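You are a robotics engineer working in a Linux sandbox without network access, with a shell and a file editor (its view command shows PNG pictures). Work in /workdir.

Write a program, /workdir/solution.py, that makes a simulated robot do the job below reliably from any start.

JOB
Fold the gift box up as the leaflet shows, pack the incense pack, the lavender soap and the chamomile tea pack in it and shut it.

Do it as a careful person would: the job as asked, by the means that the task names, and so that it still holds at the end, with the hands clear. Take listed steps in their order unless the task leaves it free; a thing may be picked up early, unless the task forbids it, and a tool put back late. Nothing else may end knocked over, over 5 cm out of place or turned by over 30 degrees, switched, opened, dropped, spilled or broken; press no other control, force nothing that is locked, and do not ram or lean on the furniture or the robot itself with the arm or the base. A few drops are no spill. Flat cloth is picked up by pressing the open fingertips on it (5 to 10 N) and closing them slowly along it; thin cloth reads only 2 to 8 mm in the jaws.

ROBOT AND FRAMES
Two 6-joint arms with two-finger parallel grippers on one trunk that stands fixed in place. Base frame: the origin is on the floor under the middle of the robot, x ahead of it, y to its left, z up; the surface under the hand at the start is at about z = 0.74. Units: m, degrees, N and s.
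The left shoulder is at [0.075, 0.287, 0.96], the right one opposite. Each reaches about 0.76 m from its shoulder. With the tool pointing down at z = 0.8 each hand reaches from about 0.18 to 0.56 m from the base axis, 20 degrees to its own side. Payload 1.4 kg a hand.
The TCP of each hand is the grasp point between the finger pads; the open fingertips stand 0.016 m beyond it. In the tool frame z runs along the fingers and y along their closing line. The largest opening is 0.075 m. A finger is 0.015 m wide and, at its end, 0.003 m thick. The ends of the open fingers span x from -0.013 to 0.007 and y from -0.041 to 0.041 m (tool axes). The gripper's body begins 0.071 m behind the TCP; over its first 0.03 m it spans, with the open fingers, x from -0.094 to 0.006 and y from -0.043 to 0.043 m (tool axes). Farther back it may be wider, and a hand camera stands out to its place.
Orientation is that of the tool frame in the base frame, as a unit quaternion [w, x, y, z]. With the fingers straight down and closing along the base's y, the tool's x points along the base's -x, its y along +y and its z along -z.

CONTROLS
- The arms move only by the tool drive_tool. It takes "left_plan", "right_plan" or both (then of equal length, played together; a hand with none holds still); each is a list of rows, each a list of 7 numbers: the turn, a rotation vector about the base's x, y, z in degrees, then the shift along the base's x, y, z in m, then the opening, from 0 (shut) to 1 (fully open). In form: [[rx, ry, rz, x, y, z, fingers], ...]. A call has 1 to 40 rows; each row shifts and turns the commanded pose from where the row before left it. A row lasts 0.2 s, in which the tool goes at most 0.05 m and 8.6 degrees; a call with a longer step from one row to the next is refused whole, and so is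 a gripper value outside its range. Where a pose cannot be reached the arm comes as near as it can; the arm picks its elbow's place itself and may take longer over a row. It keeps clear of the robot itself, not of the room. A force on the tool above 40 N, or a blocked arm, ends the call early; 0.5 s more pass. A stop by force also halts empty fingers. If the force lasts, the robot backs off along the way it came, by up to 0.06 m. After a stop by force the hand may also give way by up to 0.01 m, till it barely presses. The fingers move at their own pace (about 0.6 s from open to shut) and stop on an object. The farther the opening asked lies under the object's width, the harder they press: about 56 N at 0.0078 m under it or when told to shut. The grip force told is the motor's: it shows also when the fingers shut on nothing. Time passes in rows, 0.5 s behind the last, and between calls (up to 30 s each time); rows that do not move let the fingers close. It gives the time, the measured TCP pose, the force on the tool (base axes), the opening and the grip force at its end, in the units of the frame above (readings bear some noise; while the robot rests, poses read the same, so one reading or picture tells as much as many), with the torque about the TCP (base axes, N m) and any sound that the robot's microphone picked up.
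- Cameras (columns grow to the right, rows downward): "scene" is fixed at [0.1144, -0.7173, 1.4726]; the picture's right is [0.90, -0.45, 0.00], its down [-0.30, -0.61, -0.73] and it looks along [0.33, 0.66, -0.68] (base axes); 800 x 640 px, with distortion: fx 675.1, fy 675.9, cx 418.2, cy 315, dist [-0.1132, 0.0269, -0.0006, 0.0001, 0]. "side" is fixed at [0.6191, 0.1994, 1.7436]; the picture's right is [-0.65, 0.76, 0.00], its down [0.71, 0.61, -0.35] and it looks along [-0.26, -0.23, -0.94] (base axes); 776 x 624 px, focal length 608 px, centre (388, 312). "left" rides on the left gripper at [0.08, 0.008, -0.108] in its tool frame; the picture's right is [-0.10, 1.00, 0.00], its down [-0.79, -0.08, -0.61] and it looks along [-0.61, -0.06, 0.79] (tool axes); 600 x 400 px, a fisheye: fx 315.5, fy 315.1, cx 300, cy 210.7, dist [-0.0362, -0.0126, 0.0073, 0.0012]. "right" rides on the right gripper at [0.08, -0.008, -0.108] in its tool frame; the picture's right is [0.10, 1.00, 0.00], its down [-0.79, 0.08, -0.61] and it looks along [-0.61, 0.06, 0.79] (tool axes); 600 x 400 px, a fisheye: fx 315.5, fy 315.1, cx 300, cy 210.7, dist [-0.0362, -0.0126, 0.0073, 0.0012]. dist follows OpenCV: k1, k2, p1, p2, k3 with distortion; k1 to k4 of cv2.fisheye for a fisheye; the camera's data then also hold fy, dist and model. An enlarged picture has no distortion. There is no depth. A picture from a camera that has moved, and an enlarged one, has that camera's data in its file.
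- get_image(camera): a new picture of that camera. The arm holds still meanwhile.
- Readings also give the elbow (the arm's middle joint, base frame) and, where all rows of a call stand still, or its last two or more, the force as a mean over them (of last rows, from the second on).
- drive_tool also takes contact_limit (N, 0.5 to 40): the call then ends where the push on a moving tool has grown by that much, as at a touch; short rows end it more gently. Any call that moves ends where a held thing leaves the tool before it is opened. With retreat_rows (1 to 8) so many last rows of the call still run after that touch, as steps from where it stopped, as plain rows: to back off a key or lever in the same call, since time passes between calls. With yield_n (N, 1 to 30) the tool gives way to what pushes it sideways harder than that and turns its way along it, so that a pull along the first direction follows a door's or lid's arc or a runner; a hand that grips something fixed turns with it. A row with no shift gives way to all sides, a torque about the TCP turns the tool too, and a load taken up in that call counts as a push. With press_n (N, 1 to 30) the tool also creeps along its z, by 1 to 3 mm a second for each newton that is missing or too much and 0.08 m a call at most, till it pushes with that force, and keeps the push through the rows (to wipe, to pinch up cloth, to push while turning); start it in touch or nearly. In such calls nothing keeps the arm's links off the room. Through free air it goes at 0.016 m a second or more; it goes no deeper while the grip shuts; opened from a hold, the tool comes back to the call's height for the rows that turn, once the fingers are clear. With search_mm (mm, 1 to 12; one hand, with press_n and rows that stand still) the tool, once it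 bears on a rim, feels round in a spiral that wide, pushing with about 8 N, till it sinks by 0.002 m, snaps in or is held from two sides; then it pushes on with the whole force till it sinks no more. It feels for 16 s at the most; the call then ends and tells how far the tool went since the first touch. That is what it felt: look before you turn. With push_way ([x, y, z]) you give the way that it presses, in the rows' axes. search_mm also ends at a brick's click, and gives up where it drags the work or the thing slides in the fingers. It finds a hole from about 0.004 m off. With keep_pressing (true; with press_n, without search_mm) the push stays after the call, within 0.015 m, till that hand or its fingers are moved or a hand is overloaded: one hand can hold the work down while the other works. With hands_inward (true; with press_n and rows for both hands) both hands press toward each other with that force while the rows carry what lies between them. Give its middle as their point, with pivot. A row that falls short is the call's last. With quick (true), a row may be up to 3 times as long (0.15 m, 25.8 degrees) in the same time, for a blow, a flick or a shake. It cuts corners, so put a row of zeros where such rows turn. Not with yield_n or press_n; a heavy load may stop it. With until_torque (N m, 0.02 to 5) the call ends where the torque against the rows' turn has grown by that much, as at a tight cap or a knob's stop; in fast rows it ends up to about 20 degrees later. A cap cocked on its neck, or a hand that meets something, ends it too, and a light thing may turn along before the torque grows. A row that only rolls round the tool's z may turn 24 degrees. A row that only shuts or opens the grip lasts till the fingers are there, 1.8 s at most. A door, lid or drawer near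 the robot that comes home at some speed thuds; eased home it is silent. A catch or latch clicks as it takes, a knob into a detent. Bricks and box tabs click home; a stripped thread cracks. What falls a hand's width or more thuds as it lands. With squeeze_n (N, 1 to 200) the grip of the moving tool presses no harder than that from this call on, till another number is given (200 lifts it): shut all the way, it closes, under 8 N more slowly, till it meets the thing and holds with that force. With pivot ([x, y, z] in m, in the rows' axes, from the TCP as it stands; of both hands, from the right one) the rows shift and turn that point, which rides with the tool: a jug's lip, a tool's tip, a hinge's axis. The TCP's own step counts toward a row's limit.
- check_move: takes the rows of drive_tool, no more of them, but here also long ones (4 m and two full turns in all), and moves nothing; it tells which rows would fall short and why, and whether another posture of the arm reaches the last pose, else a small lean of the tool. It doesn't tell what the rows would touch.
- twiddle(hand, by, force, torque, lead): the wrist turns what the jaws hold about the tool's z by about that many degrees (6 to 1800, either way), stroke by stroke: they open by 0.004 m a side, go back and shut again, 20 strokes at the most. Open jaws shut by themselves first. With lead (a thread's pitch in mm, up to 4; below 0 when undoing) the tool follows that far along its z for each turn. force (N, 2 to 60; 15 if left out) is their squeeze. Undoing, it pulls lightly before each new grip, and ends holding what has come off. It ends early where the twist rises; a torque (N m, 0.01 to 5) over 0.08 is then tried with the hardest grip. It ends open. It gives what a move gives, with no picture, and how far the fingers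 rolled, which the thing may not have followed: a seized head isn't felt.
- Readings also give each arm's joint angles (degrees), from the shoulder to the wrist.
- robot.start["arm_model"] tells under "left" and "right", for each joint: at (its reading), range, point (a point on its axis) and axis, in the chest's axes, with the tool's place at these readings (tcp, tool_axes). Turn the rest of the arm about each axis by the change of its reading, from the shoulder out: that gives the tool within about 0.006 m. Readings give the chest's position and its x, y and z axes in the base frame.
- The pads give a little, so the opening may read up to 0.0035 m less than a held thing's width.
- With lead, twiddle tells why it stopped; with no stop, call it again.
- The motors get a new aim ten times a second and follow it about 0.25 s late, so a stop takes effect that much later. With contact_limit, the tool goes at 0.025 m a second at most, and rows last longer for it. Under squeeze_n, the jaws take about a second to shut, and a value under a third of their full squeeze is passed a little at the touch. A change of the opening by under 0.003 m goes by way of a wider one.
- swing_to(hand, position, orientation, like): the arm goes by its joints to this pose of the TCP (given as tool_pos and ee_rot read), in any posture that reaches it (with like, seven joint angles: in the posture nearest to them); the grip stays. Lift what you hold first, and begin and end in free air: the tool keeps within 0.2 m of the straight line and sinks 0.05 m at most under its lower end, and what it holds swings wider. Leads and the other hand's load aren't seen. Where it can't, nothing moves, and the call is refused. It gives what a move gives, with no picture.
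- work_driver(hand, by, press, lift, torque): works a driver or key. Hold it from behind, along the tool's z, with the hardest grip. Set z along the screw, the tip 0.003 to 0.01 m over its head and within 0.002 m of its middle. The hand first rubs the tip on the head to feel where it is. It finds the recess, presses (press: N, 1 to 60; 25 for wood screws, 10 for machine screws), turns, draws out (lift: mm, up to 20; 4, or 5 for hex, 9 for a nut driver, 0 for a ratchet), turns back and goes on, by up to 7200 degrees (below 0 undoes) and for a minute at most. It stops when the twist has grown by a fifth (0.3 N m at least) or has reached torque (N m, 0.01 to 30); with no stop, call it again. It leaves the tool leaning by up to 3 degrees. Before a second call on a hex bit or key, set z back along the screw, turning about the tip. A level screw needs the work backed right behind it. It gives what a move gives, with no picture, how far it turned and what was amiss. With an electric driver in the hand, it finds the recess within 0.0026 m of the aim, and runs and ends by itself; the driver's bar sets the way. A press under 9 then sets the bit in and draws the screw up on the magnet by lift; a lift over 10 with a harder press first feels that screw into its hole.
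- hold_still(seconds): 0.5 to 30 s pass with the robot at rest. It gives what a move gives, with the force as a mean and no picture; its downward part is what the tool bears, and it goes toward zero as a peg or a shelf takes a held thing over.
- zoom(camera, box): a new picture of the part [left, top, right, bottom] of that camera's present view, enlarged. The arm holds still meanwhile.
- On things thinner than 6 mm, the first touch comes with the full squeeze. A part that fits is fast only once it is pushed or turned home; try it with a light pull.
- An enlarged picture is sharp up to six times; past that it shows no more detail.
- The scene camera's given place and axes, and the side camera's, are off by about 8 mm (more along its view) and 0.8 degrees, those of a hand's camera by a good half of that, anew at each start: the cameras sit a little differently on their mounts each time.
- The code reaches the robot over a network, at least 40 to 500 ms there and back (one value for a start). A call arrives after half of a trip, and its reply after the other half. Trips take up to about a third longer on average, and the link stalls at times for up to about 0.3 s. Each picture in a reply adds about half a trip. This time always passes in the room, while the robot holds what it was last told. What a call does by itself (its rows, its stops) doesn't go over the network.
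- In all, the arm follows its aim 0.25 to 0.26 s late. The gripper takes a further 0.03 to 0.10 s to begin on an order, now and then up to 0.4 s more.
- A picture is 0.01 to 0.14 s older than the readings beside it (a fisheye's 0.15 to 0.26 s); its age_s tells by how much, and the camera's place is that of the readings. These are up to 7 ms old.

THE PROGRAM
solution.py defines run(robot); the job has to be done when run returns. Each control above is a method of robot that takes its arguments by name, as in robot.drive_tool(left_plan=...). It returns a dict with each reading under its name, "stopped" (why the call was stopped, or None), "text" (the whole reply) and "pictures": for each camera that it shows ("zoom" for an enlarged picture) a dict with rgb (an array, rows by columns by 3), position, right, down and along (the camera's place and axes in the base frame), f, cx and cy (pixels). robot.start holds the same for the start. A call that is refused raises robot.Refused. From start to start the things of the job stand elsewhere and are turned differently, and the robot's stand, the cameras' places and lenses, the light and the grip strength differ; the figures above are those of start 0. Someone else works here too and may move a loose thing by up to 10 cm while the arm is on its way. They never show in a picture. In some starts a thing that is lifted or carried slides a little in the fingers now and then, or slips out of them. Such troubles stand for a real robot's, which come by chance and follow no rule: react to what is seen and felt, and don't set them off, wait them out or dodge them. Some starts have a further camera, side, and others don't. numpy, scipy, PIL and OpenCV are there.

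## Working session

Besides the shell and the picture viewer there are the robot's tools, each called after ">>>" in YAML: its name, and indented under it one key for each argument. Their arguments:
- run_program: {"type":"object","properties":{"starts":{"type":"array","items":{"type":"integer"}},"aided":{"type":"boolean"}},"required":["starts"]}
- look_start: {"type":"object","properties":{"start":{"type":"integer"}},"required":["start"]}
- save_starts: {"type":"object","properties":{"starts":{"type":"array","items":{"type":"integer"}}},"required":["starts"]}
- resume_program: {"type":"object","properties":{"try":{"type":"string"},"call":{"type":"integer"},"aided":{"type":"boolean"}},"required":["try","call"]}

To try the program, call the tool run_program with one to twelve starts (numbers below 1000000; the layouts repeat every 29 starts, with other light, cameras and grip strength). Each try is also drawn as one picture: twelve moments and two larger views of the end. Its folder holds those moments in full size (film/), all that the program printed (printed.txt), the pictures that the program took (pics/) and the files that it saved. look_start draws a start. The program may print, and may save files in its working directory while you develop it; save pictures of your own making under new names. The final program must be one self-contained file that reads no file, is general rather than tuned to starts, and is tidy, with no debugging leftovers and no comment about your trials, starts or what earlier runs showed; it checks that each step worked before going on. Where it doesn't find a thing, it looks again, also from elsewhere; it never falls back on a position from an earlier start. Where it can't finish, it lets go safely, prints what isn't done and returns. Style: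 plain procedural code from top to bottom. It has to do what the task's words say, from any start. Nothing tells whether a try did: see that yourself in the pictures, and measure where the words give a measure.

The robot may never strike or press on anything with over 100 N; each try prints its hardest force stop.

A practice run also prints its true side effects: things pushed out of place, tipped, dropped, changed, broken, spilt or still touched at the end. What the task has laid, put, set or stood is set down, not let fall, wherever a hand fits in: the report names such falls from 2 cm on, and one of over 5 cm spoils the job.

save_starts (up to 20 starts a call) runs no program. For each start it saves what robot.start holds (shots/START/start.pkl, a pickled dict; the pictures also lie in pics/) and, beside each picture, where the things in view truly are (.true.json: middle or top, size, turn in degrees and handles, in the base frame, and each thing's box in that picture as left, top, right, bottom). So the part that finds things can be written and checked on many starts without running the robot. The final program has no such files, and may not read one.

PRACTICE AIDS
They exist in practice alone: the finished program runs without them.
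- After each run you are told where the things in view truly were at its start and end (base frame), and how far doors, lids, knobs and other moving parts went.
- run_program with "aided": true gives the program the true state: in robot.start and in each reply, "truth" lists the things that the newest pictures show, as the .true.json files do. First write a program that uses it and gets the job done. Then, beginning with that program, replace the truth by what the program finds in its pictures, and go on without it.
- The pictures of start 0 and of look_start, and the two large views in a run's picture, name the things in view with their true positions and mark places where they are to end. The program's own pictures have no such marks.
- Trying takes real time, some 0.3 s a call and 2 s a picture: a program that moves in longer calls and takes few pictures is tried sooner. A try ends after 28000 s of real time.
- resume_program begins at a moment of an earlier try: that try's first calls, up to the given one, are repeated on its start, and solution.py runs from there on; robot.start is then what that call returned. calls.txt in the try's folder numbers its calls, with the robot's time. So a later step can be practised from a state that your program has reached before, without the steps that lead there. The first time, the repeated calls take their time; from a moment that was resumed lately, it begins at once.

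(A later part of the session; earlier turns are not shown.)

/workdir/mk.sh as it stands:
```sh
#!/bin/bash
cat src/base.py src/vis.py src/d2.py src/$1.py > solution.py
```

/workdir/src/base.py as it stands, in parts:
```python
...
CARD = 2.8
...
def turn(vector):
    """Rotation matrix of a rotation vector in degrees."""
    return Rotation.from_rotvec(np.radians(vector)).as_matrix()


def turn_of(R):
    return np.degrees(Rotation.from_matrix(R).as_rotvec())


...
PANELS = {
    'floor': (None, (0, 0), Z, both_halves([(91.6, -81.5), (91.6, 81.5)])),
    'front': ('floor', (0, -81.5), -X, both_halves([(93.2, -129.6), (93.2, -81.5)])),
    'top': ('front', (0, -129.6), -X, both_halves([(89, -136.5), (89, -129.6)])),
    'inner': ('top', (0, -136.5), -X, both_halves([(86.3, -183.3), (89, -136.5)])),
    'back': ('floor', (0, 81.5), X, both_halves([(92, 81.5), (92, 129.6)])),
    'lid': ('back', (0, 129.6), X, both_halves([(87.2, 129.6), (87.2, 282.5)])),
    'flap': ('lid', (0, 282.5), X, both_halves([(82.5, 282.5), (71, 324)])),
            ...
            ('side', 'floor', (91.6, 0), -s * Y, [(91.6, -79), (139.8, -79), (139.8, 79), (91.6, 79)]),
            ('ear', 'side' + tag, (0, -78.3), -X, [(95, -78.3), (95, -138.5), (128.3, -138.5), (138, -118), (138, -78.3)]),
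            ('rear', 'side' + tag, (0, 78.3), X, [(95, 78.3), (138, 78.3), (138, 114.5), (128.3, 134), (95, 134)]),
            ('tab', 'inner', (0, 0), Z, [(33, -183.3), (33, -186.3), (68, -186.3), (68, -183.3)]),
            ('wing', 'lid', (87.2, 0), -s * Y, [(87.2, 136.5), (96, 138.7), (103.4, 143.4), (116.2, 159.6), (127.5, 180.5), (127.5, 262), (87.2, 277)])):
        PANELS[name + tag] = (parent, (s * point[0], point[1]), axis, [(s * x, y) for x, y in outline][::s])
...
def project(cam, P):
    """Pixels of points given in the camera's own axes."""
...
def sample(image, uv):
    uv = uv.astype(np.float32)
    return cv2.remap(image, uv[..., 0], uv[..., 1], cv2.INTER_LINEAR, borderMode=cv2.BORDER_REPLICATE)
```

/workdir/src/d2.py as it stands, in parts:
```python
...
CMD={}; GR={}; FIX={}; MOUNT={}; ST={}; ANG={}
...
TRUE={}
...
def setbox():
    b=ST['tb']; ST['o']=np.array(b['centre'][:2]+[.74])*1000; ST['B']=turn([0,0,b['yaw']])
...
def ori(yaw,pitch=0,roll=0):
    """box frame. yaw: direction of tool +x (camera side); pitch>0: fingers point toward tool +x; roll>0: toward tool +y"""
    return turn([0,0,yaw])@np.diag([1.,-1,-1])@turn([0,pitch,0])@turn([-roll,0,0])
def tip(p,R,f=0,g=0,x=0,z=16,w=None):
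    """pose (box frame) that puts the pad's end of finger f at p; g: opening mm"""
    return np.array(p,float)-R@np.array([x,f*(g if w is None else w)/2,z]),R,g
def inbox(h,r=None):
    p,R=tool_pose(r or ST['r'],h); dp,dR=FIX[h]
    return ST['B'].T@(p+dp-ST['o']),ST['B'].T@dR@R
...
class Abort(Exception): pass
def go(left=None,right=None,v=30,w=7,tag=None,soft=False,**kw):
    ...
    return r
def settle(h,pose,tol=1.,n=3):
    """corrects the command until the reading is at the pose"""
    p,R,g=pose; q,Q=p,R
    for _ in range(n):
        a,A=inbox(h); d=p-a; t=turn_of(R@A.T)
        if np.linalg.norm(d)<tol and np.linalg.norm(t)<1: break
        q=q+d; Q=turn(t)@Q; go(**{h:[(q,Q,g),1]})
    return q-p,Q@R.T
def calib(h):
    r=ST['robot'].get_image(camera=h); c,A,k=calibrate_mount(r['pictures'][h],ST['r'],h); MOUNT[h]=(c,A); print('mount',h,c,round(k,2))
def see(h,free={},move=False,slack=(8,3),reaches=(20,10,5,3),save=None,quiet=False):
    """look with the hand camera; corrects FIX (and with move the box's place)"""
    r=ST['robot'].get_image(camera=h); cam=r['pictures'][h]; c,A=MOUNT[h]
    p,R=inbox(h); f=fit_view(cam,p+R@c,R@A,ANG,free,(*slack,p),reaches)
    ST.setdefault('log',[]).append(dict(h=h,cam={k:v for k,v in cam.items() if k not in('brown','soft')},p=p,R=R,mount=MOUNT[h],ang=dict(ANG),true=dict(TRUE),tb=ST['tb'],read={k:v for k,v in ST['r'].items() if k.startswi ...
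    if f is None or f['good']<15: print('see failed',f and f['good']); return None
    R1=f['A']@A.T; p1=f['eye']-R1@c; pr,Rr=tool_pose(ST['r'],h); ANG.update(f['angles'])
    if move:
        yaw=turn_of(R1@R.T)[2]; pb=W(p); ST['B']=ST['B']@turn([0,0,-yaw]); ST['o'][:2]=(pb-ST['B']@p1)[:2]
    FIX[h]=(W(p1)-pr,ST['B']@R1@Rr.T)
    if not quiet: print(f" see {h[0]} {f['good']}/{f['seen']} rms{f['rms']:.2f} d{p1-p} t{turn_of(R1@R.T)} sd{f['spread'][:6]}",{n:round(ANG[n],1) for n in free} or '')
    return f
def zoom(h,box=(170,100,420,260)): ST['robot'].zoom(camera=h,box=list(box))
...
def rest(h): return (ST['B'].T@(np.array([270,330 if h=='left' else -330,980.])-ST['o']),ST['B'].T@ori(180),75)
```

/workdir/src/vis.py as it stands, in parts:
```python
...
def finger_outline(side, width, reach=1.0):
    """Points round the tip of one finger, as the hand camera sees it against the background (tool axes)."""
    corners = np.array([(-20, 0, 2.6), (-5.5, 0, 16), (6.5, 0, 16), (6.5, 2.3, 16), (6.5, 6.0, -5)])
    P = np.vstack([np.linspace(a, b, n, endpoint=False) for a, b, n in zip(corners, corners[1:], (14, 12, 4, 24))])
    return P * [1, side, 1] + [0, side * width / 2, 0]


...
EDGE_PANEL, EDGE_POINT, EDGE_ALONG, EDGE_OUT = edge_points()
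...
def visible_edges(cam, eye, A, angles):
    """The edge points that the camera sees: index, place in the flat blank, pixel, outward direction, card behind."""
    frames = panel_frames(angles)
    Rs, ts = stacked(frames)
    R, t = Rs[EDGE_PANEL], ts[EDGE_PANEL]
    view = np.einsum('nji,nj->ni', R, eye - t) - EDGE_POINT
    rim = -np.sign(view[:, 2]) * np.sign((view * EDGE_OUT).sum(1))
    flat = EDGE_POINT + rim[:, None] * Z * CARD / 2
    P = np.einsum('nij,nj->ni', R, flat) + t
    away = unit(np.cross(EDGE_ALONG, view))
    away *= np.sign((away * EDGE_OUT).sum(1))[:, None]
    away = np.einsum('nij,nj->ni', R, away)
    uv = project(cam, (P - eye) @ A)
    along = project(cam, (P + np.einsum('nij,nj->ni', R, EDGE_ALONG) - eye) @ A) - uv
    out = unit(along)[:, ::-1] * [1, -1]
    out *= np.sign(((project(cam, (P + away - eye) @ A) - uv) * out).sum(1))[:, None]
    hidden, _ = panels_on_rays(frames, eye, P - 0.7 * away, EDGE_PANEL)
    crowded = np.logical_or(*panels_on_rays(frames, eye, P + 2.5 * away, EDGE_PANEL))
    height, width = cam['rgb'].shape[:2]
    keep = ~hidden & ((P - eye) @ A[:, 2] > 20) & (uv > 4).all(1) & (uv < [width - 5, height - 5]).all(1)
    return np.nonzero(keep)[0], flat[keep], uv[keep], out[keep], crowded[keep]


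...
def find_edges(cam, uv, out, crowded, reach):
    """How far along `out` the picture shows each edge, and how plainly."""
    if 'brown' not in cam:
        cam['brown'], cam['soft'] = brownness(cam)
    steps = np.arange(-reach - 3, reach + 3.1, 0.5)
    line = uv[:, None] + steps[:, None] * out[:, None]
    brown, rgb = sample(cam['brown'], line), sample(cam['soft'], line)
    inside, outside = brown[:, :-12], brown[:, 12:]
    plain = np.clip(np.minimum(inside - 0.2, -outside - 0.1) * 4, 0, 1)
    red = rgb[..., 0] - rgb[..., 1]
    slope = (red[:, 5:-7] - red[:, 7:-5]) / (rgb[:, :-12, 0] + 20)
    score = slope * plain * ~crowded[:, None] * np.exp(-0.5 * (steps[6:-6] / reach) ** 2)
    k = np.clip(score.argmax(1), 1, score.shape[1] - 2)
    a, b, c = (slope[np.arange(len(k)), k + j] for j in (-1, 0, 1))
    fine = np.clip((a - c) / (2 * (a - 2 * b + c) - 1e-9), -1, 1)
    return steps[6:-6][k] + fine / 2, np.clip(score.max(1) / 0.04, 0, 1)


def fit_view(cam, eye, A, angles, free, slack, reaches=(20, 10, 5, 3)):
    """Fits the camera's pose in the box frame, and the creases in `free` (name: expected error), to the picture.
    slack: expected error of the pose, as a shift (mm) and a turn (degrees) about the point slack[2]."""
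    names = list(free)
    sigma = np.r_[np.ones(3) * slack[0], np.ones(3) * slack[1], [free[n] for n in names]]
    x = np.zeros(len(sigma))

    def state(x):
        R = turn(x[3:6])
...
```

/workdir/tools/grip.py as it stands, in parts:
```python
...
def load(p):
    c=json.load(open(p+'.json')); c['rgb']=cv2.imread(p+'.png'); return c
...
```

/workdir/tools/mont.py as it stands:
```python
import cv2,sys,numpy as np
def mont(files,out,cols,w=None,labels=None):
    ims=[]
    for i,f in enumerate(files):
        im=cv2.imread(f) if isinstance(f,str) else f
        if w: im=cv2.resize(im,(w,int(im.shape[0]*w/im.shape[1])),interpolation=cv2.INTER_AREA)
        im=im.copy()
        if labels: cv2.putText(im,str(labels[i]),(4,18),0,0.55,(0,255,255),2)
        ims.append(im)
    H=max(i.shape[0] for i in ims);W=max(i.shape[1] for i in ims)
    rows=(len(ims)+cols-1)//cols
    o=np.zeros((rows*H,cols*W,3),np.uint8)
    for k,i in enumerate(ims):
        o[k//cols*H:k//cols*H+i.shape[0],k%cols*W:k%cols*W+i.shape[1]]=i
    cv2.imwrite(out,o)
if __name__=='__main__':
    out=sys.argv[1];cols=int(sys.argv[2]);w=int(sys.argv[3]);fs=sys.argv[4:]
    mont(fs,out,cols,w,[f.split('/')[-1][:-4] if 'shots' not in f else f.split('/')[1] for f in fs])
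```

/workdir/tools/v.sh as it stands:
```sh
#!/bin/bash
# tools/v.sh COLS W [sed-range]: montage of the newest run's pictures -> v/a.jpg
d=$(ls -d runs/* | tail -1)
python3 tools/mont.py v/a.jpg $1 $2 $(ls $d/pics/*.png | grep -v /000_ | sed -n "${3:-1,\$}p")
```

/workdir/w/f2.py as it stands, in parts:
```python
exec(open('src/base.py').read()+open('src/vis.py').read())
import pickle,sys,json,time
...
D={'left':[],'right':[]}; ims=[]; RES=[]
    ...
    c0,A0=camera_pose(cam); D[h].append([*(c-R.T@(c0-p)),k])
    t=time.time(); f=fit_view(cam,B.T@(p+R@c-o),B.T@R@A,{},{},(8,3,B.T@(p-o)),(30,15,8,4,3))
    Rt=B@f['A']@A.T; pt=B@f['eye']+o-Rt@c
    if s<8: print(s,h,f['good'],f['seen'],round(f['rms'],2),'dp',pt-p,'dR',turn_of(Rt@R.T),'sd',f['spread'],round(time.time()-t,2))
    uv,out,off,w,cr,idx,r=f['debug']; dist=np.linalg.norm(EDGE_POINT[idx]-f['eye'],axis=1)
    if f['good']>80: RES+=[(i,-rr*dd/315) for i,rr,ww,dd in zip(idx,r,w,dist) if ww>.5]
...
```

>>> run_program:
  starts: [5]
  aided: true

```text
start 5: the program ran to its end; ended at 24 s after 20 calls; force stops 0; side effects: gift box right front ear is still touched; picture: runs/029_start5/film.png
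truly, at the start (base frame, m): gift box middle [0.361, -0.039, 0.741], turned 6.0 degrees; incense pack middle [0.547, -0.284, 0.75], turned -116.0 degrees; gift box inside top [0.361, -0.037, 0.743], turned 6.0 degrees; lavender soap middle [0.608, 0.24, 0.75], turned -173.0 degrees; chamomile tea pack middle [0.499, 0.307, 0.75], turned -33.0 degrees; gift box wall top middle [0.374, -0.172, 0.741], turned to -0.0 degrees (shut 90.0, open 0.0); gift box front wall middle [0.371, -0.144, 0.741], turned to -0.0 degrees (shut 90.0, open 0.0); gift box inner wall middle [0.377, -0.198, 0.741], turned to 0.0 degrees (shut 90.0, open 0.0); gift box left front ear middle [0.257, -0.157, 0.741], turned to -0.0 degrees (shut 90.0, open 0.0); gift box right front ear middle [0.487, -0.135, 0.741], turned to -0.0 degrees (shut 90.0, open 0.0); gift box left side middle [0.246, -0.051, 0.741], turned to 0.0 degrees (shut 90.0, open 0.0); gift box right side middle [0.476, -0.028, 0.741], turned to 0.0 degrees (shut 90.0, open 0.0); gift box back wall middle [0.35, 0.066, 0.741], turned to -0.0 degrees (shut 90.0, open 0.0); gift box left back ear middle [0.236, 0.054, 0.741], turned to 0.0 degrees (shut 90.0, open 0.0); gift box right back ear middle [0.465, 0.077, 0.741], turned to 0.0 degrees (shut 90.0, open 0.0); gift box lid flap middle [0.331, 0.262, 0.741], turned to 0.0 degrees (shut 90.0, open 0.0)
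truly, at the end (base frame, m): gift box middle [0.367, -0.042, 0.742], turned 7.0 degrees; incense pack middle [0.547, -0.284, 0.75], turned -116.0 degrees; gift box inside top [0.367, -0.04, 0.743], turned 7.0 degrees; lavender soap middle [0.608, 0.24, 0.75], turned -173.0 degrees; chamomile tea pack middle [0.499, 0.307, 0.75], turned -33.0 degrees; gift box right front ear middle [0.495, -0.134, 0.742], turned to -0.0 degrees (shut 90.0, open 0.0); gift box wall top middle [0.383, -0.174, 0.742], turned to -0.1 degrees (shut 90.0, open 0.0); gift box inner wall middle [0.386, -0.201, 0.742], turned to 0.1 degrees (shut 90.0, open 0.0); gift box front wall middle [0.38, -0.147, 0.742], turned to 0.0 degrees (shut 90.0, open 0.0); gift box right side middle [0.482, -0.028, 0.742], turned to 0.1 degrees (shut 90.0, open 0.0); gift box left front ear middle [0.265, -0.162, 0.742], turned to 0.0 degrees (shut 90.0, open 0.0); leaflet middle [0.711, -0.078, 0.873], turned -90.0 degrees; gift box right back ear middle [0.469, 0.077, 0.742], turned to 0.0 degrees (shut 90.0, open 0.0); gift box lid flap middle [0.33, 0.258, 0.741], turned to -0.0 degrees (shut 90.0, open 0.0); gift box left side middle [0.252, -0.056, 0.742], turned to 0.0 degrees (shut 90.0, open 0.0); gift box back wall middle [0.354, 0.063, 0.742], turned to -0.0 degrees (shut 90.0, open 0.0)
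truly, parts that move: gift box wall top turns from 90 (shut) to 0 (open) degrees: -0 at the start, -0.1 to -0 on the way, -0.1 at the end; gift box front wall turns from 90 (shut) to 0 (open) degrees: -0 at the start, -0 to -0 on the way, 0 at the end; gift box inner wall turns from 90 (shut) to 0 (open) degrees: 0 at the start, 0 to 0.2 on the way, 0.1 at the end; gift box left front ear turns from 90 (shut) to 0 (open) degrees: -0 at the start, -0 to -0 on the way, 0 at the end; gift box right front ear turns from 90 (shut) to 0 (open) degrees: -0 at the start, -0 to -0 on the way, -0 at the end; gift box left side turns from 90 (shut) to 0 (open) degrees: 0 at the start, 0 to 0 on the way, 0 at the end; gift box right side turns from 90 (shut) to 0 (open) degrees: 0 at the start, 0 to 0.1 on the way, 0.1 at the end; gift box back wall turns from 90 (shut) to 0 (open) degrees: -0 at the start, -0 to -0 on the way, -0 at the end
mount right [  76.    -5.8 -102.9] 0.52
 see r 101/102 rms0.29 d[-0.6 -1.2  0.9] t[2.6 0.9 3.6] sd[1.5 1.2 0.9 0.2 0.3 0.2] 
 see r 39/41 rms0.40 d[ 2.9  3.9 -1.5] t[-1.8 -0.2  0.1] sd[0.5 0.6 1.2 0.4 0.4 0.2] 
 see r 26/30 rms0.48 d[ 0.8 -1.3  0.2] t[-1.3 -0.1  0.1] sd[0.5 0.7 1.3 0.5 0.5 0.3] 
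down    r e[2 1 6] a1 F[1 2 1] T[ 1 7 -1] w66.1 g0 tip[ 121 -136  6] | box [361, -39, 742] y6 t0 
slide   r e[0 0 8] a0 F[0 1 2] T[ 1 12 4] w46.2 g0 tip[ 117 -137  5] | box [363, -40, 742] y6 t0 
pinch   r e[-2 -1 7] a1 F[-1 -0 2] T[1 3 0] w0.0 g44 tip[ 115 -138  5] | box [367, -42, 742] y7 t0 
ABORT
```

```bash
cd /workdir && tools/v.sh 4 480
```

```text
(no output)
```

View /workdir/v/a.jpg

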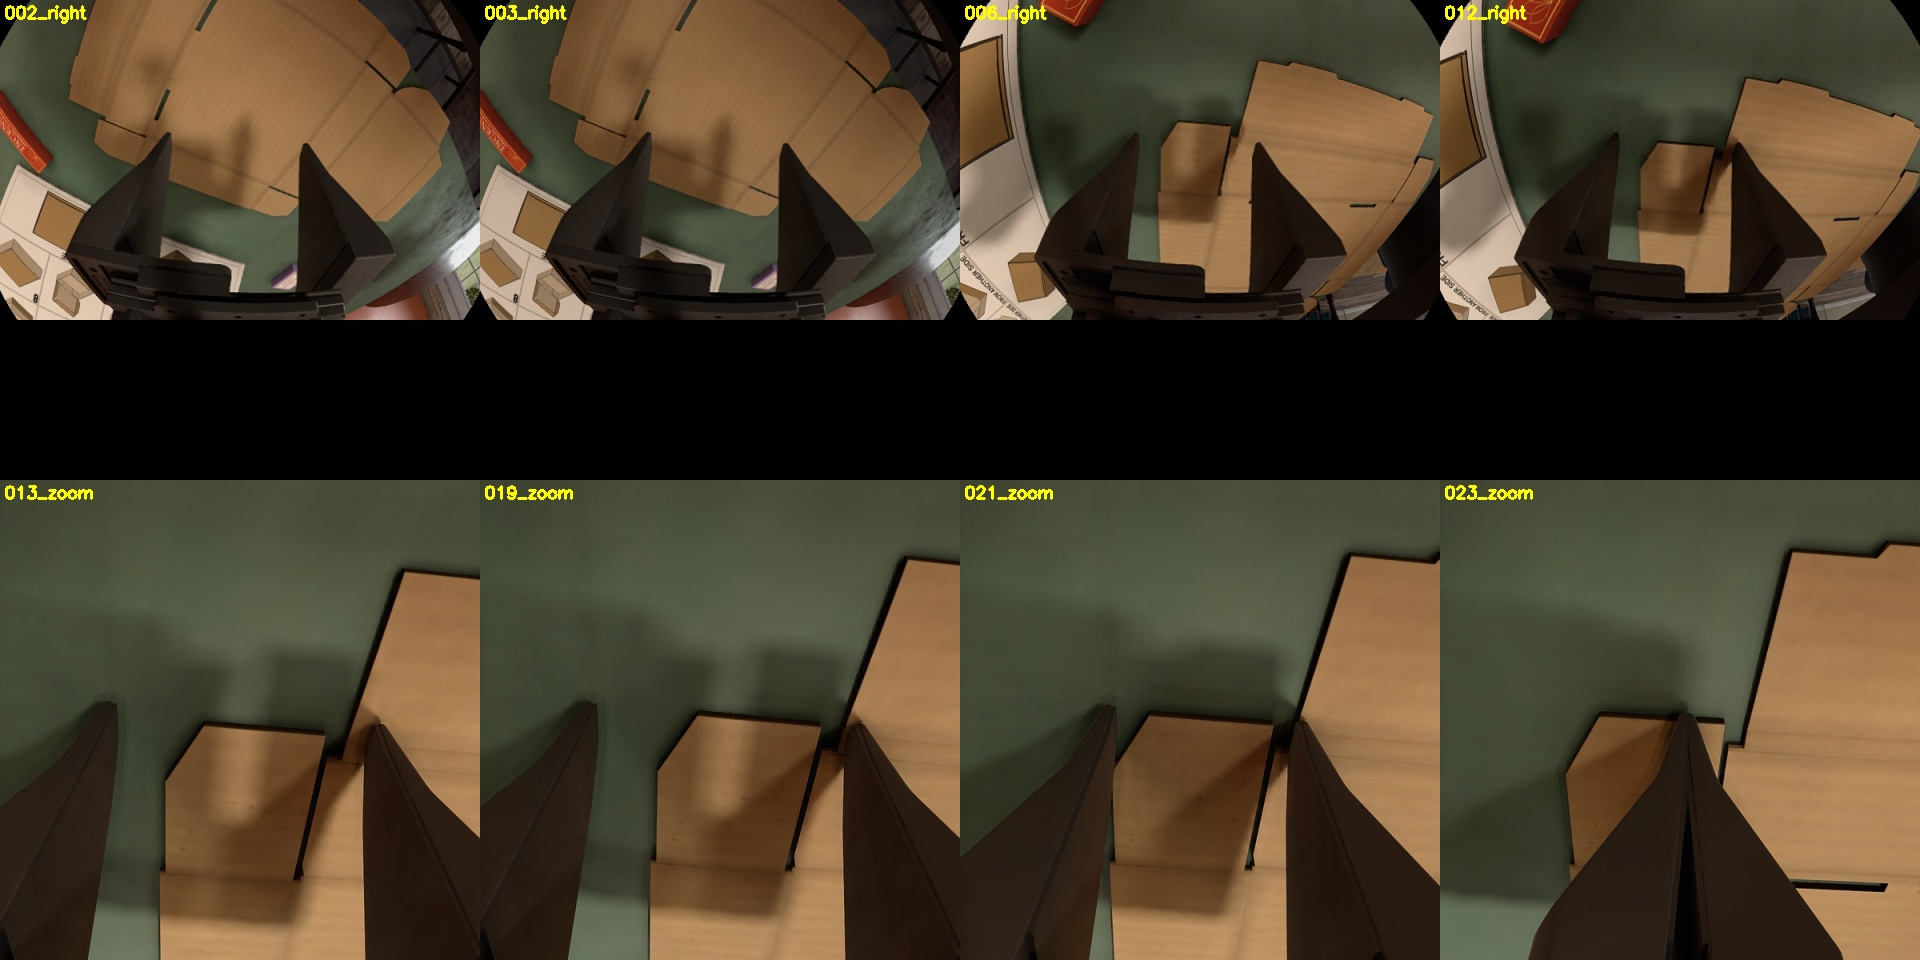

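```bash
cd /workdir && python3 - <<'EOF'
s=open('src/vis.py').read()
s=s.replace("[0, side * width / 2, 0]","[0, side * (width / 2 + 0.7), 0]")
s=s.replace("    rim = -np.sign(view[:, 2]) * np.sign((view * EDGE_OUT).sum(1))\n    flat = EDGE_POINT + rim[:, None] * Z * CARD / 2","    flat = EDGE_POINT + np.sign(view[:, 2:]) * Z * CARD / 2")
s=s.replace("P + 2.5 * away","P + 1.2 * away")
s=s.replace("""    plain = np.clip(np.minimum(inside - 0.2, -outside - 0.1) * 4, 0, 1)
""","""    dark = 0.6 - rgb[:, 9:-3, 0] / (rgb[:, :-12, 0] + 1)
    plain = np.clip(np.minimum(inside - 0.2, np.maximum(-outside - 0.1, dark)) * 4, 0, 1)
""")
s=s.replace("score = slope * plain * ~crowded[:, None] *","score = slope * plain * (~crowded[:, None] | (reach < 6)) *")
s=s.replace("def fit_view(cam, eye, A, angles, free, slack, reaches=(20, 10, 5, 3)):","""def behind_fingers(cam, uv, mount, width):
    \"\"\"Whether the camera's own hand hides these pixels.\"\"\"
    c, A = mount
    mask = np.zeros(cam['rgb'].shape[:2], np.uint8)
    for side in (1, -1):
        for part in ([(6.5, 0, 16), (-5.5, 0, 16), (6.5, 3, 16), (6.5, 7, -11), (-34, 0, -11), (-34, 7, -11)],
                     [(6.5, 0, -11), (6.5, 7, -11), (-34, 0, -11), (-58, 0, -33), (6.5, 16, -33), (6.5, 0, -33)],
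                     [(6.5, 0, -33), (6.5, 16, -33), (-58, 0, -33), (-98, 0, -45), (6.5, 26, -58), (-98, 26, -58), (6.5, 0, -76)]):
            P = np.array(part) * [1, side, 1] + [0, side * width / 2, 0]
            cv2.fillConvexPoly(mask, cv2.convexHull(project(cam, (P - c) @ A).astype(np.int32)), 1)
    body = np.array([(x, y, z) for x in (6, -94) for y in (-62, -30, 0, 30, 62) for z in (-60, -90)])
    cv2.fillConvexPoly(mask, cv2.convexHull(project(cam, (body - c) @ A).astype(np.int32)), 1)
    return cv2.dilate(mask, np.ones((9, 9), np.uint8))


def fit_view(cam, eye, A, angles, free, slack, reaches=(20, 10, 5, 3)):""")
s=s.replace("def behind_fingers(cam, uv, mount, width):","def own_hand(cam, mount, width):").replace("Whether the camera's own hand hides these pixels.","The pixels that the camera's own hand hides.")
s=s.replace("""    score = slope * plain""","""    if 'hidden' in cam:
        plain *= sample(cam['hidden'], line)[:, 6:-6] == 0
    score = slope * plain""")
open('src/vis.py','w').write(s)
s=open('src/d2.py').read()
s=s.replace("c,A=MOUNT[h]\n    p,R=inbox(h);","c,A=MOUNT[h]; cam['hidden']=own_hand(cam,MOUNT[h],ST['r'][h+'_grip_width']*1000)\n    p,R=inbox(h);")
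open('src/d2.py','w').write(s)
s=open('w/f2.py').read().replace("{},{},(8,3","{},{},(8,3").replace("t=time.time();","cam['hidden']=own_hand(cam,(c,A),75); t=time.time();").replace("if s<8:","if s<0:").replace("    uv,out,off","    D[h][-1]+=[*(pt-p)]\n    uv,out,off")
open('w/f2.py','w').write(s)
EOF
python3 w/f2.py
cat > tools/refit.py <<'EOF'
import sys,pickle,glob
exec(open('/workdir/src/base.py').read()+open('/workdir/src/vis.py').read())
sys.path.insert(0,'/workdir/tools'); from mont import mont
np.set_printoptions(suppress=True,precision=1,linewidth=200)
def draw(cam,f,k=2):
    im=cv2.resize(cam['rgb'][...,::-1],None,fx=k,fy=k,interpolation=cv2.INTER_CUBIC)
    if f:
        uv,out,off,w,cr,idx,r=f['debug']
        for a,o,d,ww,rr in zip(uv,out,off,w,r):
            q=a+o*(d+rr); cv2.circle(im,tuple(((q+.5)*k).astype(int)),2,(0,255,0) if ww>.5 and abs(rr)<1.2 else (0,0,255) if ww>.5 else (255,120,0),-1)
    return im
if __name__=='__main__':
    d=sorted(glob.glob(f'/workdir/runs/{sys.argv[1]}*'))[-1]; L=pickle.load(open(d+'/log.pkl','rb')); ims=[]
    for i in eval(sys.argv[2]):
        e=L[i]; cam=e['cam']; c,A=e['mount']; p,R=e['p'],e['R']; cam['hidden']=own_hand(cam,e['mount'],e['read'][e['h']+'_grip_width']*1000)
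        f=fit_view(cam,p+R@c,R@A,e.get('ang0',e['ang']),e.get('free',{}),(*e.get('slack',(8,3)),p),e.get('reaches',(20,10,5,3))); ims.append(draw(cam,f))
        if f: R1=f['A']@A.T; print(i,f['good'],f['seen'],round(f['rms'],2),f['eye']-R1@c-p,turn_of(R1@R.T),f['spread'],{n:(round(f['angles'][n],1),e['true'].get(n,0)) for n in e.get('free',{})})
    mont(ims,'/workdir/v/a.jpg',2 if len(ims)<5 else 3,900 if len(ims)<5 else 660,list(eval(sys.argv[2])))
EOF
python3 tools/refit.py 029 "[1,2]"
```

```text
left 22 [0.2 0.7 0.9 0.4 1.8 1.2 0.6] [3.1 2.3 4.6 0.1 2.5 5.3 0.8]
right 22 [ 1.6  0.9 -1.1  0.4  1.2  1.9  1. ] [4.3 2.6 3.6 0.1 1.7 3.6 0.9]
{('front', (0.0), (-1.0)): (43, 1.54), ('top', (1.0), (-0.0)): (47, 0.04), ('inner', (1.0), (-0.1)): (788, 0.02), ('inner', (0.0), (-1.0)): (924, -0.04), ('back', (0.0), (1.0)): (22, 1.16), ('back', (1.0), (-0.0)): (212, -0.72), ('lid', (1.0), (-0.0)): (139, 1.03), ('side', (1.0), (-0.0)): (2747, 0.03), ('ear', (1.0), (-0.0)): (699, 0.01), ('ear', (0.0), (-1.0)): (556, 0.19), ('ear', (0.9), (-0.4)): (315, -0.05), ('rear', (1.0), (-0.0)): (828, -0.03), ('rear', (0.9), (0.4)): (313, -0.13), ('rear', (0.0), (1.0)): (509, 0.43), ('tab', (0.0), (-1.0)): (583, -0.11), ('tab', (1.0), (-0.0)): (31, 0.04), ('wing', (0.2), (-1.0)): (81, 0.38), ('wing', (0.5), (-0.8)): (96, 0.09), ('wing', (0.8), (-0.6)): (345, 0.42), ('wing', (0.9), (-0.5)): (334, 0.24), ('wing', (1.0), (-0.0)): (1430, -0.05), ('wing', (0.3), (0.9)): (779, 0.07), ('flap', (1.0), (0.3)): (756, 0.13), ('flap', (0.0), (1.0)): (1306, -0.05), ('lid', (0.0), (1.0)): (90, 1.78), ('front', (1.0), (-0.0)): (6, -1.23), ('side', (0.0), (1.0)): (1, 1.4)}
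1 112 116 0.37 [ 2.9  3.3 -1. ] [-0.3 -0.1  0.2] [0.2 0.4 0.8 0.4 0.2 0.2] {}
2 100 104 0.39 [ 0.5 -2.   0.3] [1.5 0.1 0. ] [0.2 0.4 0.7 0.4 0.2 0.2] {}
```

View /workdir/v/a.jpg

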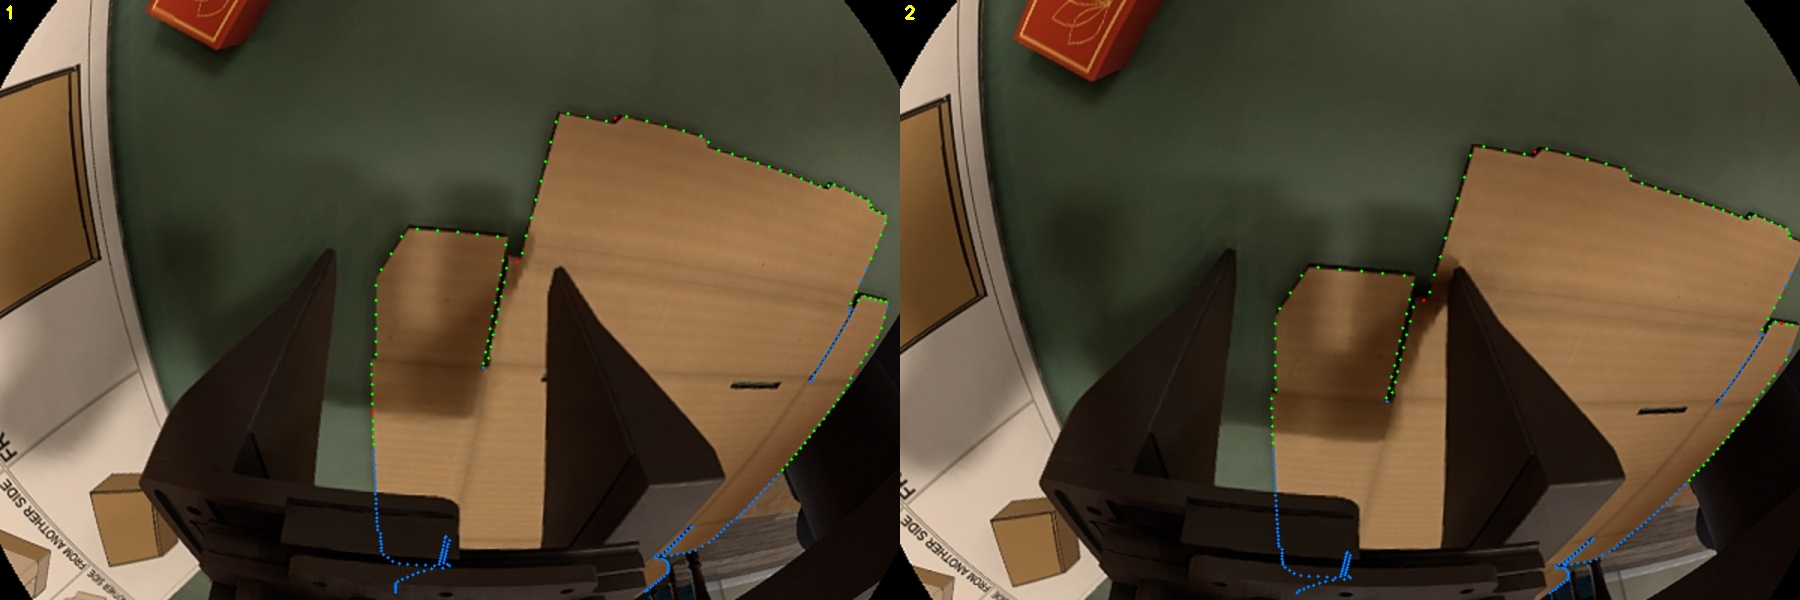

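```bash
cd /workdir && python3 - <<'EOF'
s=open('src/base.py').read()
s=s.replace("[(93.2, -129.6), (93.2, -81.5)]","[(93, -131), (93, -81.5)]").replace("[(92, 81.5), (92, 129.6)]","[(91.4, 81.5), (91.4, 130.8)]").replace("[(87.2, 129.6), (87.2, 282.5)]","[(88.2, 129.6), (88.2, 284)]")
s=s.replace("(128.3, 134), (95, 134)","(128.1, 134.4), (95, 134.4)").replace("(95, -138.5), (128.3, -138.5)","(95, -138.7), (128.2, -138.7)").replace("(96, 138.7), (103.4, 143.4), (116.2, 159.6)","(96, 138.4), (103.6, 143.2), (116.6, 159.4)")
open('src/base.py','w').write(s)
s=open('src/d2.py').read()
s=s.replace("""def settle(h,pose,tol=1.,n=3):
    \"\"\"corrects the command until the reading is at the pose\"\"\"
    p,R,g=pose; q,Q=p,R
""","""def cmdbox(h):
    dp,dR=FIX[h]; return ST['B'].T@(CMD[h][0]+dp-ST['o']),ST['B'].T@dR@CMD[h][1]
def settle(h,pose,tol=.7,n=3):
    \"\"\"corrects the command until the reading is at the pose\"\"\"
    p,R,g=pose; q,Q=cmdbox(h)
""").replace("ang=dict(ANG),","ang=dict(ANG),free=free,slack=slack,reaches=reaches,")
open('src/d2.py','w').write(s)
EOF
cat > src/g1.py <<'EOF'
DRY=False
def earpinch(h,s,top):
    yaw=270; f=s   # tool y = -X ; inner finger is f=+s
    R=ori(yaw); y=-141; x=s*93.6; g=48
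    P=tip([x,y,20],R,f,g); go(**{h:[tip([x,y,70],R,f,g),P,2]}); see(h)
    P=tip([x,y,7],R,f,g); settle(h,P); see(h,slack=(3,1.5),reaches=(8,4,3)); d,D=settle(h,P); R1=D@R
    go(**{h:[tip(d+[x,y,-8],R1,f,g),2]},v=4,tag='down'); zoom(h); see(h,slack=(3,1.5),reaches=(8,4,3),move=True)
    r=go(**{h:[0.,3]},tag='pinch'); zoom(h)
    w=r[h+'_grip_width']*1000 if not DRY else 36
    if not 28<w<46: raise Abort()
    for a in range(15,top+1,15):
        go(**{h:[tip(d+[s*92,y,-6],turn([0,-s*a,0])@R1,f,0,w=w),1]},tag=f'roll{a}')
    zoom(h)
    Ra=turn([0,-s*a,0])@R1
    P=tip(d+[s*92,y,2],Ra,f,50,w=w)
    go(**{h:[P,2,(P[0]-40*Ra[:,2]-[0,20,0],Ra,50),tip([s*94,y,100],R,f,66)]},tag='off')
    ANG.update(TRUE); see(h,move=True,slack=(15,5))
def main():
    go(left=rest('left'),right=[tip([0,-20,110],ori(200),g=75),2]); calib('right'); see('right')
    earpinch('right',1,60)
    earpinch('right',-1,45)
EOF
./mk.sh g1; python3 tools/dry.py 5
```

```text
call 24 after roll45    joints (2, 'right', 4, [22.0, 56.0, 82.0, 86.0, 79.0, -78.0])
dry ok 6 t0 
```

>>> run_program:
  starts: [5]
  aided: true

```text
start 5: the program ran to its end; ended at 15 s after 12 calls; force stops 0; side effects: none; picture: runs/030_start5/film.png
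truly, at the start (base frame, m): gift box middle [0.361, -0.039, 0.741], turned 6.0 degrees; incense pack middle [0.547, -0.284, 0.75], turned -116.0 degrees; gift box inside top [0.361, -0.037, 0.743], turned 6.0 degrees; lavender soap middle [0.608, 0.24, 0.75], turned -173.0 degrees; chamomile tea pack middle [0.499, 0.307, 0.75], turned -33.0 degrees; gift box wall top middle [0.374, -0.172, 0.741], turned to -0.0 degrees (shut 90.0, open 0.0); gift box front wall middle [0.371, -0.144, 0.741], turned to -0.0 degrees (shut 90.0, open 0.0); gift box inner wall middle [0.377, -0.198, 0.741], turned to 0.0 degrees (shut 90.0, open 0.0); gift box left front ear middle [0.257, -0.157, 0.741], turned to -0.0 degrees (shut 90.0, open 0.0); gift box right front ear middle [0.487, -0.135, 0.741], turned to -0.0 degrees (shut 90.0, open 0.0); gift box left side middle [0.246, -0.051, 0.741], turned to 0.0 degrees (shut 90.0, open 0.0); gift box right side middle [0.476, -0.028, 0.741], turned to 0.0 degrees (shut 90.0, open 0.0); gift box back wall middle [0.35, 0.066, 0.741], turned to -0.0 degrees (shut 90.0, open 0.0); gift box left back ear middle [0.236, 0.054, 0.741], turned to 0.0 degrees (shut 90.0, open 0.0); gift box right back ear middle [0.465, 0.077, 0.741], turned to 0.0 degrees (shut 90.0, open 0.0); gift box lid flap middle [0.331, 0.262, 0.741], turned to 0.0 degrees (shut 90.0, open 0.0)
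truly, at the end (base frame, m): gift box middle [0.358, -0.057, 0.742], turned 17.0 degrees; incense pack middle [0.547, -0.284, 0.75], turned -116.0 degrees; gift box inside top [0.357, -0.056, 0.743], turned 17.0 degrees; lavender soap middle [0.608, 0.24, 0.75], turned -173.0 degrees; chamomile tea pack middle [0.499, 0.307, 0.75], turned -33.0 degrees; gift box right front ear middle [0.5, -0.126, 0.742], turned to 0.1 degrees (shut 90.0, open 0.0); gift box wall top middle [0.397, -0.184, 0.742], turned to 0.0 degrees (shut 90.0, open 0.0); gift box inner wall middle [0.405, -0.21, 0.742], turned to 0.0 degrees (shut 90.0, open 0.0); gift box front wall middle [0.389, -0.158, 0.741], turned to -0.0 degrees (shut 90.0, open 0.0); gift box right side middle [0.468, -0.023, 0.742], turned to 0.1 degrees (shut 90.0, open 0.0); gift box left front ear middle [0.279, -0.194, 0.742], turned to 0.1 degrees (shut 90.0, open 0.0); leaflet middle [0.711, -0.078, 0.873], turned -90.0 degrees; gift box right back ear middle [0.437, 0.077, 0.742], turned to 0.2 degrees (shut 90.0, open 0.0); gift box left side middle [0.247, -0.091, 0.742], turned to 0.0 degrees (shut 90.0, open 0.0); gift box lid flap middle [0.268, 0.232, 0.742], turned to 0.0 degrees (shut 90.0, open 0.0); gift box back wall middle [0.326, 0.044, 0.742], turned to -0.0 degrees (shut 90.0, open 0.0)
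truly, parts that move: gift box wall top turns from 90 (shut) to 0 (open) degrees: -0 at the start, -0 to -0 on the way, 0 at the end; gift box front wall turns from 90 (shut) to 0 (open) degrees: -0 at the start, -0 to -0 on the way, -0 at the end; gift box inner wall turns from 90 (shut) to 0 (open) degrees: 0 at the start, 0 to 0 on the way, 0 at the end; gift box left front ear turns from 90 (shut) to 0 (open) degrees: -0 at the start, -0 to 0.1 on the way, 0.1 at the end; gift box right front ear turns from 90 (shut) to 0 (open) degrees: -0 at the start, -0 to 0.1 on the way, 0.1 at the end; gift box left side turns from 90 (shut) to 0 (open) degrees: 0 at the start, 0 to 0 on the way, 0 at the end; gift box right side turns from 90 (shut) to 0 (open) degrees: 0 at the start, 0 to 0.1 on the way, 0.1 at the end; gift box back wall turns from 90 (shut) to 0 (open) degrees: -0 at the start, -0 to -0 on the way, -0 at the end
mount right [  77.    -5.7 -105.3] 0.53
 see r 185/185 rms0.25 d[ 1.3 -1.3 -0.9] t[2.6 1.2 3.6] sd[0.9 0.7 0.4 0.1 0.2 0.1] 
 see r 108/110 rms0.34 d[ 0.9  4.2 -1.8] t[-0.2 -0.3  0.3] sd[0.2 0.4 0.8 0.4 0.2 0.2] 
 see r 95/97 rms0.40 d[-0.1  0.1  0.1] t[ 0.1  0.1 -0.1] sd[0.2 0.4 0.8 0.4 0.2 0.2] 
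down    r e[0 1 9] a0 F[-3 0 4] T[ 7 5 -4] w48.4 g0 tip[ 118 -141  -0] | box [361, -39, 741] y6 t0 
 see r 83/87 rms0.36 d[-0.  -0.   0.7] t[ 0.1 -0.1  0.1] sd[0.2 0.4 0.7 0.5 0.2 0.2] 
pinch   r e[1 1 9] a0 F[-0 0 3] T[3 5 3] w0.0 g42 tip[ 118 -141  1] | box [358, -57, 742] y17 t0 
ABORT
```

```bash
cd /workdir && python3 tools/mont.py v/a.jpg 2 640 $(ls runs/030*/pics/*zoom.png)
```

```text
(no output)
```

View /workdir/v/a.jpg

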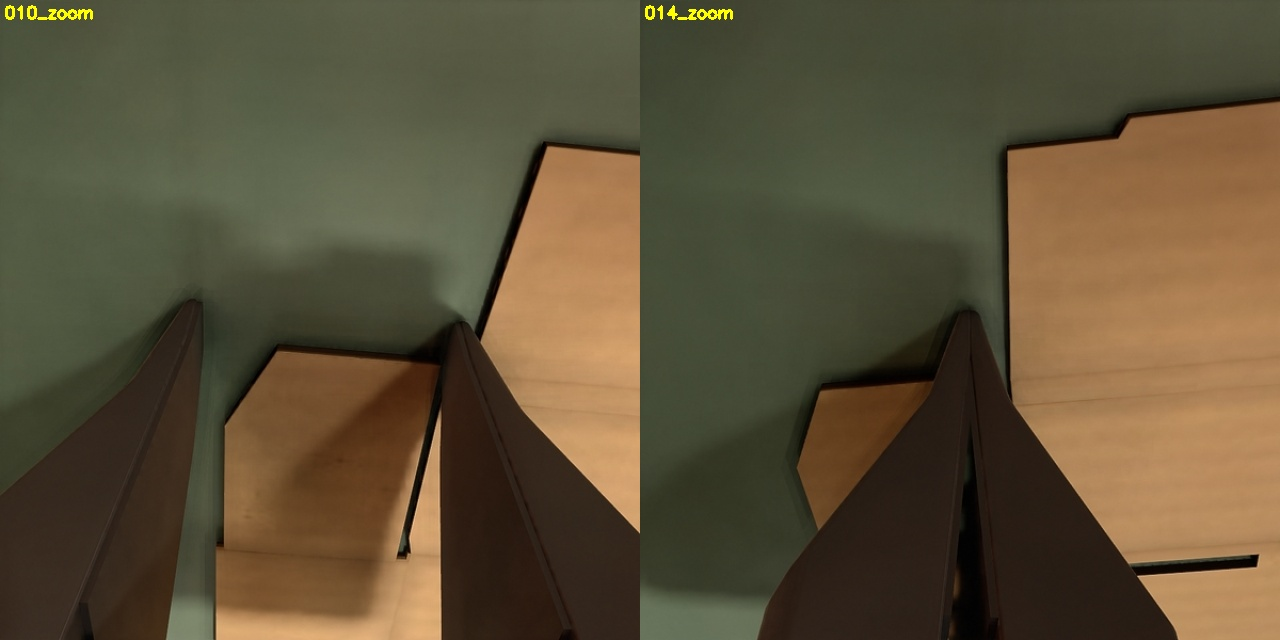

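```bash
cd /workdir
cat > src/g2.py <<'EOF'
DRY=False
def pinch(h,name,p,R,f,g,push=None):
    print('--',name); setbox()
    P=tip([*p,20],R,f,g); go(**{h:[tip([*p,60],R,f,g),P,2]}); see(h,quiet=True)
    P=tip([*p,7],R,f,g); settle(h,P); see(h,slack=(3,1.5),reaches=(8,4,3),quiet=True); d,D=settle(h,P); R1=D@R
    go(**{h:[tip(d+[*p,-4],R1,f,g),2]},v=4,tag='down')
    if push is not None: go(**{h:[tip(d+[*p,-3]+push,R1,f,g),2]},v=3,tag='push')
    zoom(h)
    r=go(**{h:[0.,3]},tag='pinch'); zoom(h)
    w=r[h+'_grip_width']*1000; q,Q=cmdbox(h)
    if w>20:
        go(**{h:[(q+[0,0,50],Q,0),2]},v=10,tag='lift'); go(**{h:[(q+[0,0,3],Q,0),2]},v=10,tag='back')
    go(**{h:[w+6.,1,(q+[0,0,50],Q,w+6)]},tag='off')
def main():
    h='right'
    go(left=rest('left'),right=[tip([0,-20,110],ori(200),g=75),2]); calib('right'); see('right')
    pinch(h,'tab',(50.5,-193),ori(90),0,50,[0,12,0])
    pinch(h,'ear0',(93.6,-138.5),ori(90),-1,45)
    pinch(h,'ear25',(93.9,-139.7),ori(115),-1,58)
    pinch(h,'ear-5',(93.3,-138.5),ori(85),-1,43)
EOF
./mk.sh g2; python3 tools/dry.py 5
```

```text
dry ok 6 t0 
```

>>> run_program:
  starts: [5]
  aided: true

```text
start 5: the program ran to its end; ended at 79 s after 60 calls; force stops 0; side effects: none; picture: runs/031_start5/film.png
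truly, at the start (base frame, m): gift box middle [0.361, -0.039, 0.741], turned 6.0 degrees; incense pack middle [0.547, -0.284, 0.75], turned -116.0 degrees; gift box inside top [0.361, -0.037, 0.743], turned 6.0 degrees; lavender soap middle [0.608, 0.24, 0.75], turned -173.0 degrees; chamomile tea pack middle [0.499, 0.307, 0.75], turned -33.0 degrees; gift box wall top middle [0.374, -0.172, 0.741], turned to -0.0 degrees (shut 90.0, open 0.0); gift box front wall middle [0.371, -0.144, 0.741], turned to -0.0 degrees (shut 90.0, open 0.0); gift box inner wall middle [0.377, -0.198, 0.741], turned to 0.0 degrees (shut 90.0, open 0.0); gift box left front ear middle [0.257, -0.157, 0.741], turned to -0.0 degrees (shut 90.0, open 0.0); gift box right front ear middle [0.487, -0.135, 0.741], turned to -0.0 degrees (shut 90.0, open 0.0); gift box left side middle [0.246, -0.051, 0.741], turned to 0.0 degrees (shut 90.0, open 0.0); gift box right side middle [0.476, -0.028, 0.741], turned to 0.0 degrees (shut 90.0, open 0.0); gift box back wall middle [0.35, 0.066, 0.741], turned to -0.0 degrees (shut 90.0, open 0.0); gift box left back ear middle [0.236, 0.054, 0.741], turned to 0.0 degrees (shut 90.0, open 0.0); gift box right back ear middle [0.465, 0.077, 0.741], turned to 0.0 degrees (shut 90.0, open 0.0); gift box lid flap middle [0.331, 0.262, 0.741], turned to 0.0 degrees (shut 90.0, open 0.0)
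truly, at the end (base frame, m): gift box middle [0.365, -0.031, 0.742], turned 7.0 degrees; incense pack middle [0.547, -0.284, 0.75], turned -116.0 degrees; gift box inside top [0.365, -0.03, 0.743], turned 7.0 degrees; lavender soap middle [0.608, 0.24, 0.75], turned -173.0 degrees; chamomile tea pack middle [0.499, 0.307, 0.75], turned -33.0 degrees; gift box right front ear middle [0.493, -0.123, 0.742], turned to -0.0 degrees (shut 90.0, open 0.0); gift box wall top middle [0.382, -0.163, 0.742], turned to 0.0 degrees (shut 90.0, open 0.0); gift box inner wall middle [0.386, -0.19, 0.742], turned to 0.0 degrees (shut 90.0, open 0.0); gift box front wall middle [0.379, -0.136, 0.742], turned to 0.0 degrees (shut 90.0, open 0.0); gift box right side middle [0.48, -0.016, 0.742], turned to 0.0 degrees (shut 90.0, open 0.0); leaflet middle [0.711, -0.078, 0.873], turned -90.0 degrees; gift box left front ear middle [0.264, -0.153, 0.742], turned to 0.0 degrees (shut 90.0, open 0.0); gift box right back ear middle [0.466, 0.088, 0.742], turned to 0.0 degrees (shut 90.0, open 0.0); gift box lid flap middle [0.326, 0.268, 0.741], turned to 0.0 degrees (shut 90.0, open 0.0); gift box left side middle [0.25, -0.046, 0.742], turned to 0.0 degrees (shut 90.0, open 0.0); gift box back wall middle [0.351, 0.073, 0.742], turned to -0.0 degrees (shut 90.0, open 0.0)
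truly, parts that move: gift box wall top turns from 90 (shut) to 0 (open) degrees: -0 at the start, -0 to -0 on the way, 0 at the end; gift box front wall turns from 90 (shut) to 0 (open) degrees: -0 at the start, -0 to -0 on the way, 0 at the end; gift box inner wall turns from 90 (shut) to 0 (open) degrees: 0 at the start, 0 to 0 on the way, 0 at the end; gift box left front ear turns from 90 (shut) to 0 (open) degrees: -0 at the start, -0 to -0 on the way, 0 at the end; gift box right front ear turns from 90 (shut) to 0 (open) degrees: -0 at the start, -0 to -0 on the way, -0 at the end; gift box left side turns from 90 (shut) to 0 (open) degrees: 0 at the start, 0 to 0 on the way, 0 at the end; gift box right side turns from 90 (shut) to 0 (open) degrees: 0 at the start, -0.1 to 0.1 on the way, 0 at the end; gift box back wall turns from 90 (shut) to 0 (open) degrees: -0 at the start, -0 to -0 on the way, -0 at the end
mount right [  77.    -5.8 -105.3] 0.53
 see r 186/186 rms0.24 d[ 1.3 -1.  -0.9] t[2.7 1.2 3.5] sd[0.9 0.7 0.4 0.1 0.2 0.1] 
-- tab
down    r e[ 1 -1 4] a0 F[1 0 2] T[-3 -9 2] w50.0 g0 tip[ 53 -193  0] | box [361, -39, 741] y6 t0 
push    r e[ 1 -9 3] a1 F[-1 -3 4] T[ 9 -16 -4] w50.0 g0 tip[ 53 -189  1] | box [361, -39, 741] y6 t0 
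pinch   r e[ 3 -3 3] a1 F[ 0 -0 1] T[-5 -0 4] w0.0 g41 tip[ 55 -184  1] | box [363, -32, 741] y7 t0 
off     r e[-1 -1 -1] a1 F[ 3 1 -2] T[-0 -3 1] w6.0 g0 tip[ 51 -182  47] | box [363, -32, 742] y7 t0 
-- ear0
down    r e[ 1 -1 4] a0 F[ 0 -0 2] T[ 3 1 -1] w45.0 g0 tip[ 120 -138  4] | box [363, -32, 742] y7 t0 
pinch   r e[ 1 -0 4] a1 F[-1 -1 1] T[ 5 -3 -1] w0.0 g43 tip[ 120 -138  4] | box [363, -31, 742] y7 t0 
off     r e[-3 0 -3] a0 F[ 7 1 -2] T[ 7 -1 7] w6.0 g0 tip[ 116 -137  47] | box [363, -31, 742] y7 t0 
-- ear25
down    r e[ 0 -1 4] a1 F[1 1 0] T[1 5 3] w58.5 g0 tip[ 124 -127  3] | box [363, -31, 742] y7 t0 
pinch   r e[-0 -1 3] a0 F[-2 -0 1] T[-0 -1 0] w0.1 g43 tip[ 123 -127  3] | box [363, -31, 741] y7 t0 
off     r e[-4 0 -3] a0 F[-2 -1 -3] T[4 1 6] w6.0 g0 tip[ 119 -126  47] | box [363, -31, 742] y7 t0 
-- ear-5
down    r e[-0 -1 4] a0 F[-1 0 1] T[-2 4 1] w42.9 g0 tip[ 117 -140  3] | box [363, -31, 741] y7 t0 
pinch   r e[-1 0 4] a0 F[-1 0 1] T[-2 1 -2] w0.1 g32 tip[ 116 -139  3] | box [365, -31, 742] y7 t0 
off     r e[-3 0 -3] a1 F[ 6 0 -1] T[ 3 -6 4] w6.2 g0 tip[ 114 -139  47] | box [365, -31, 742] y7 t0
```

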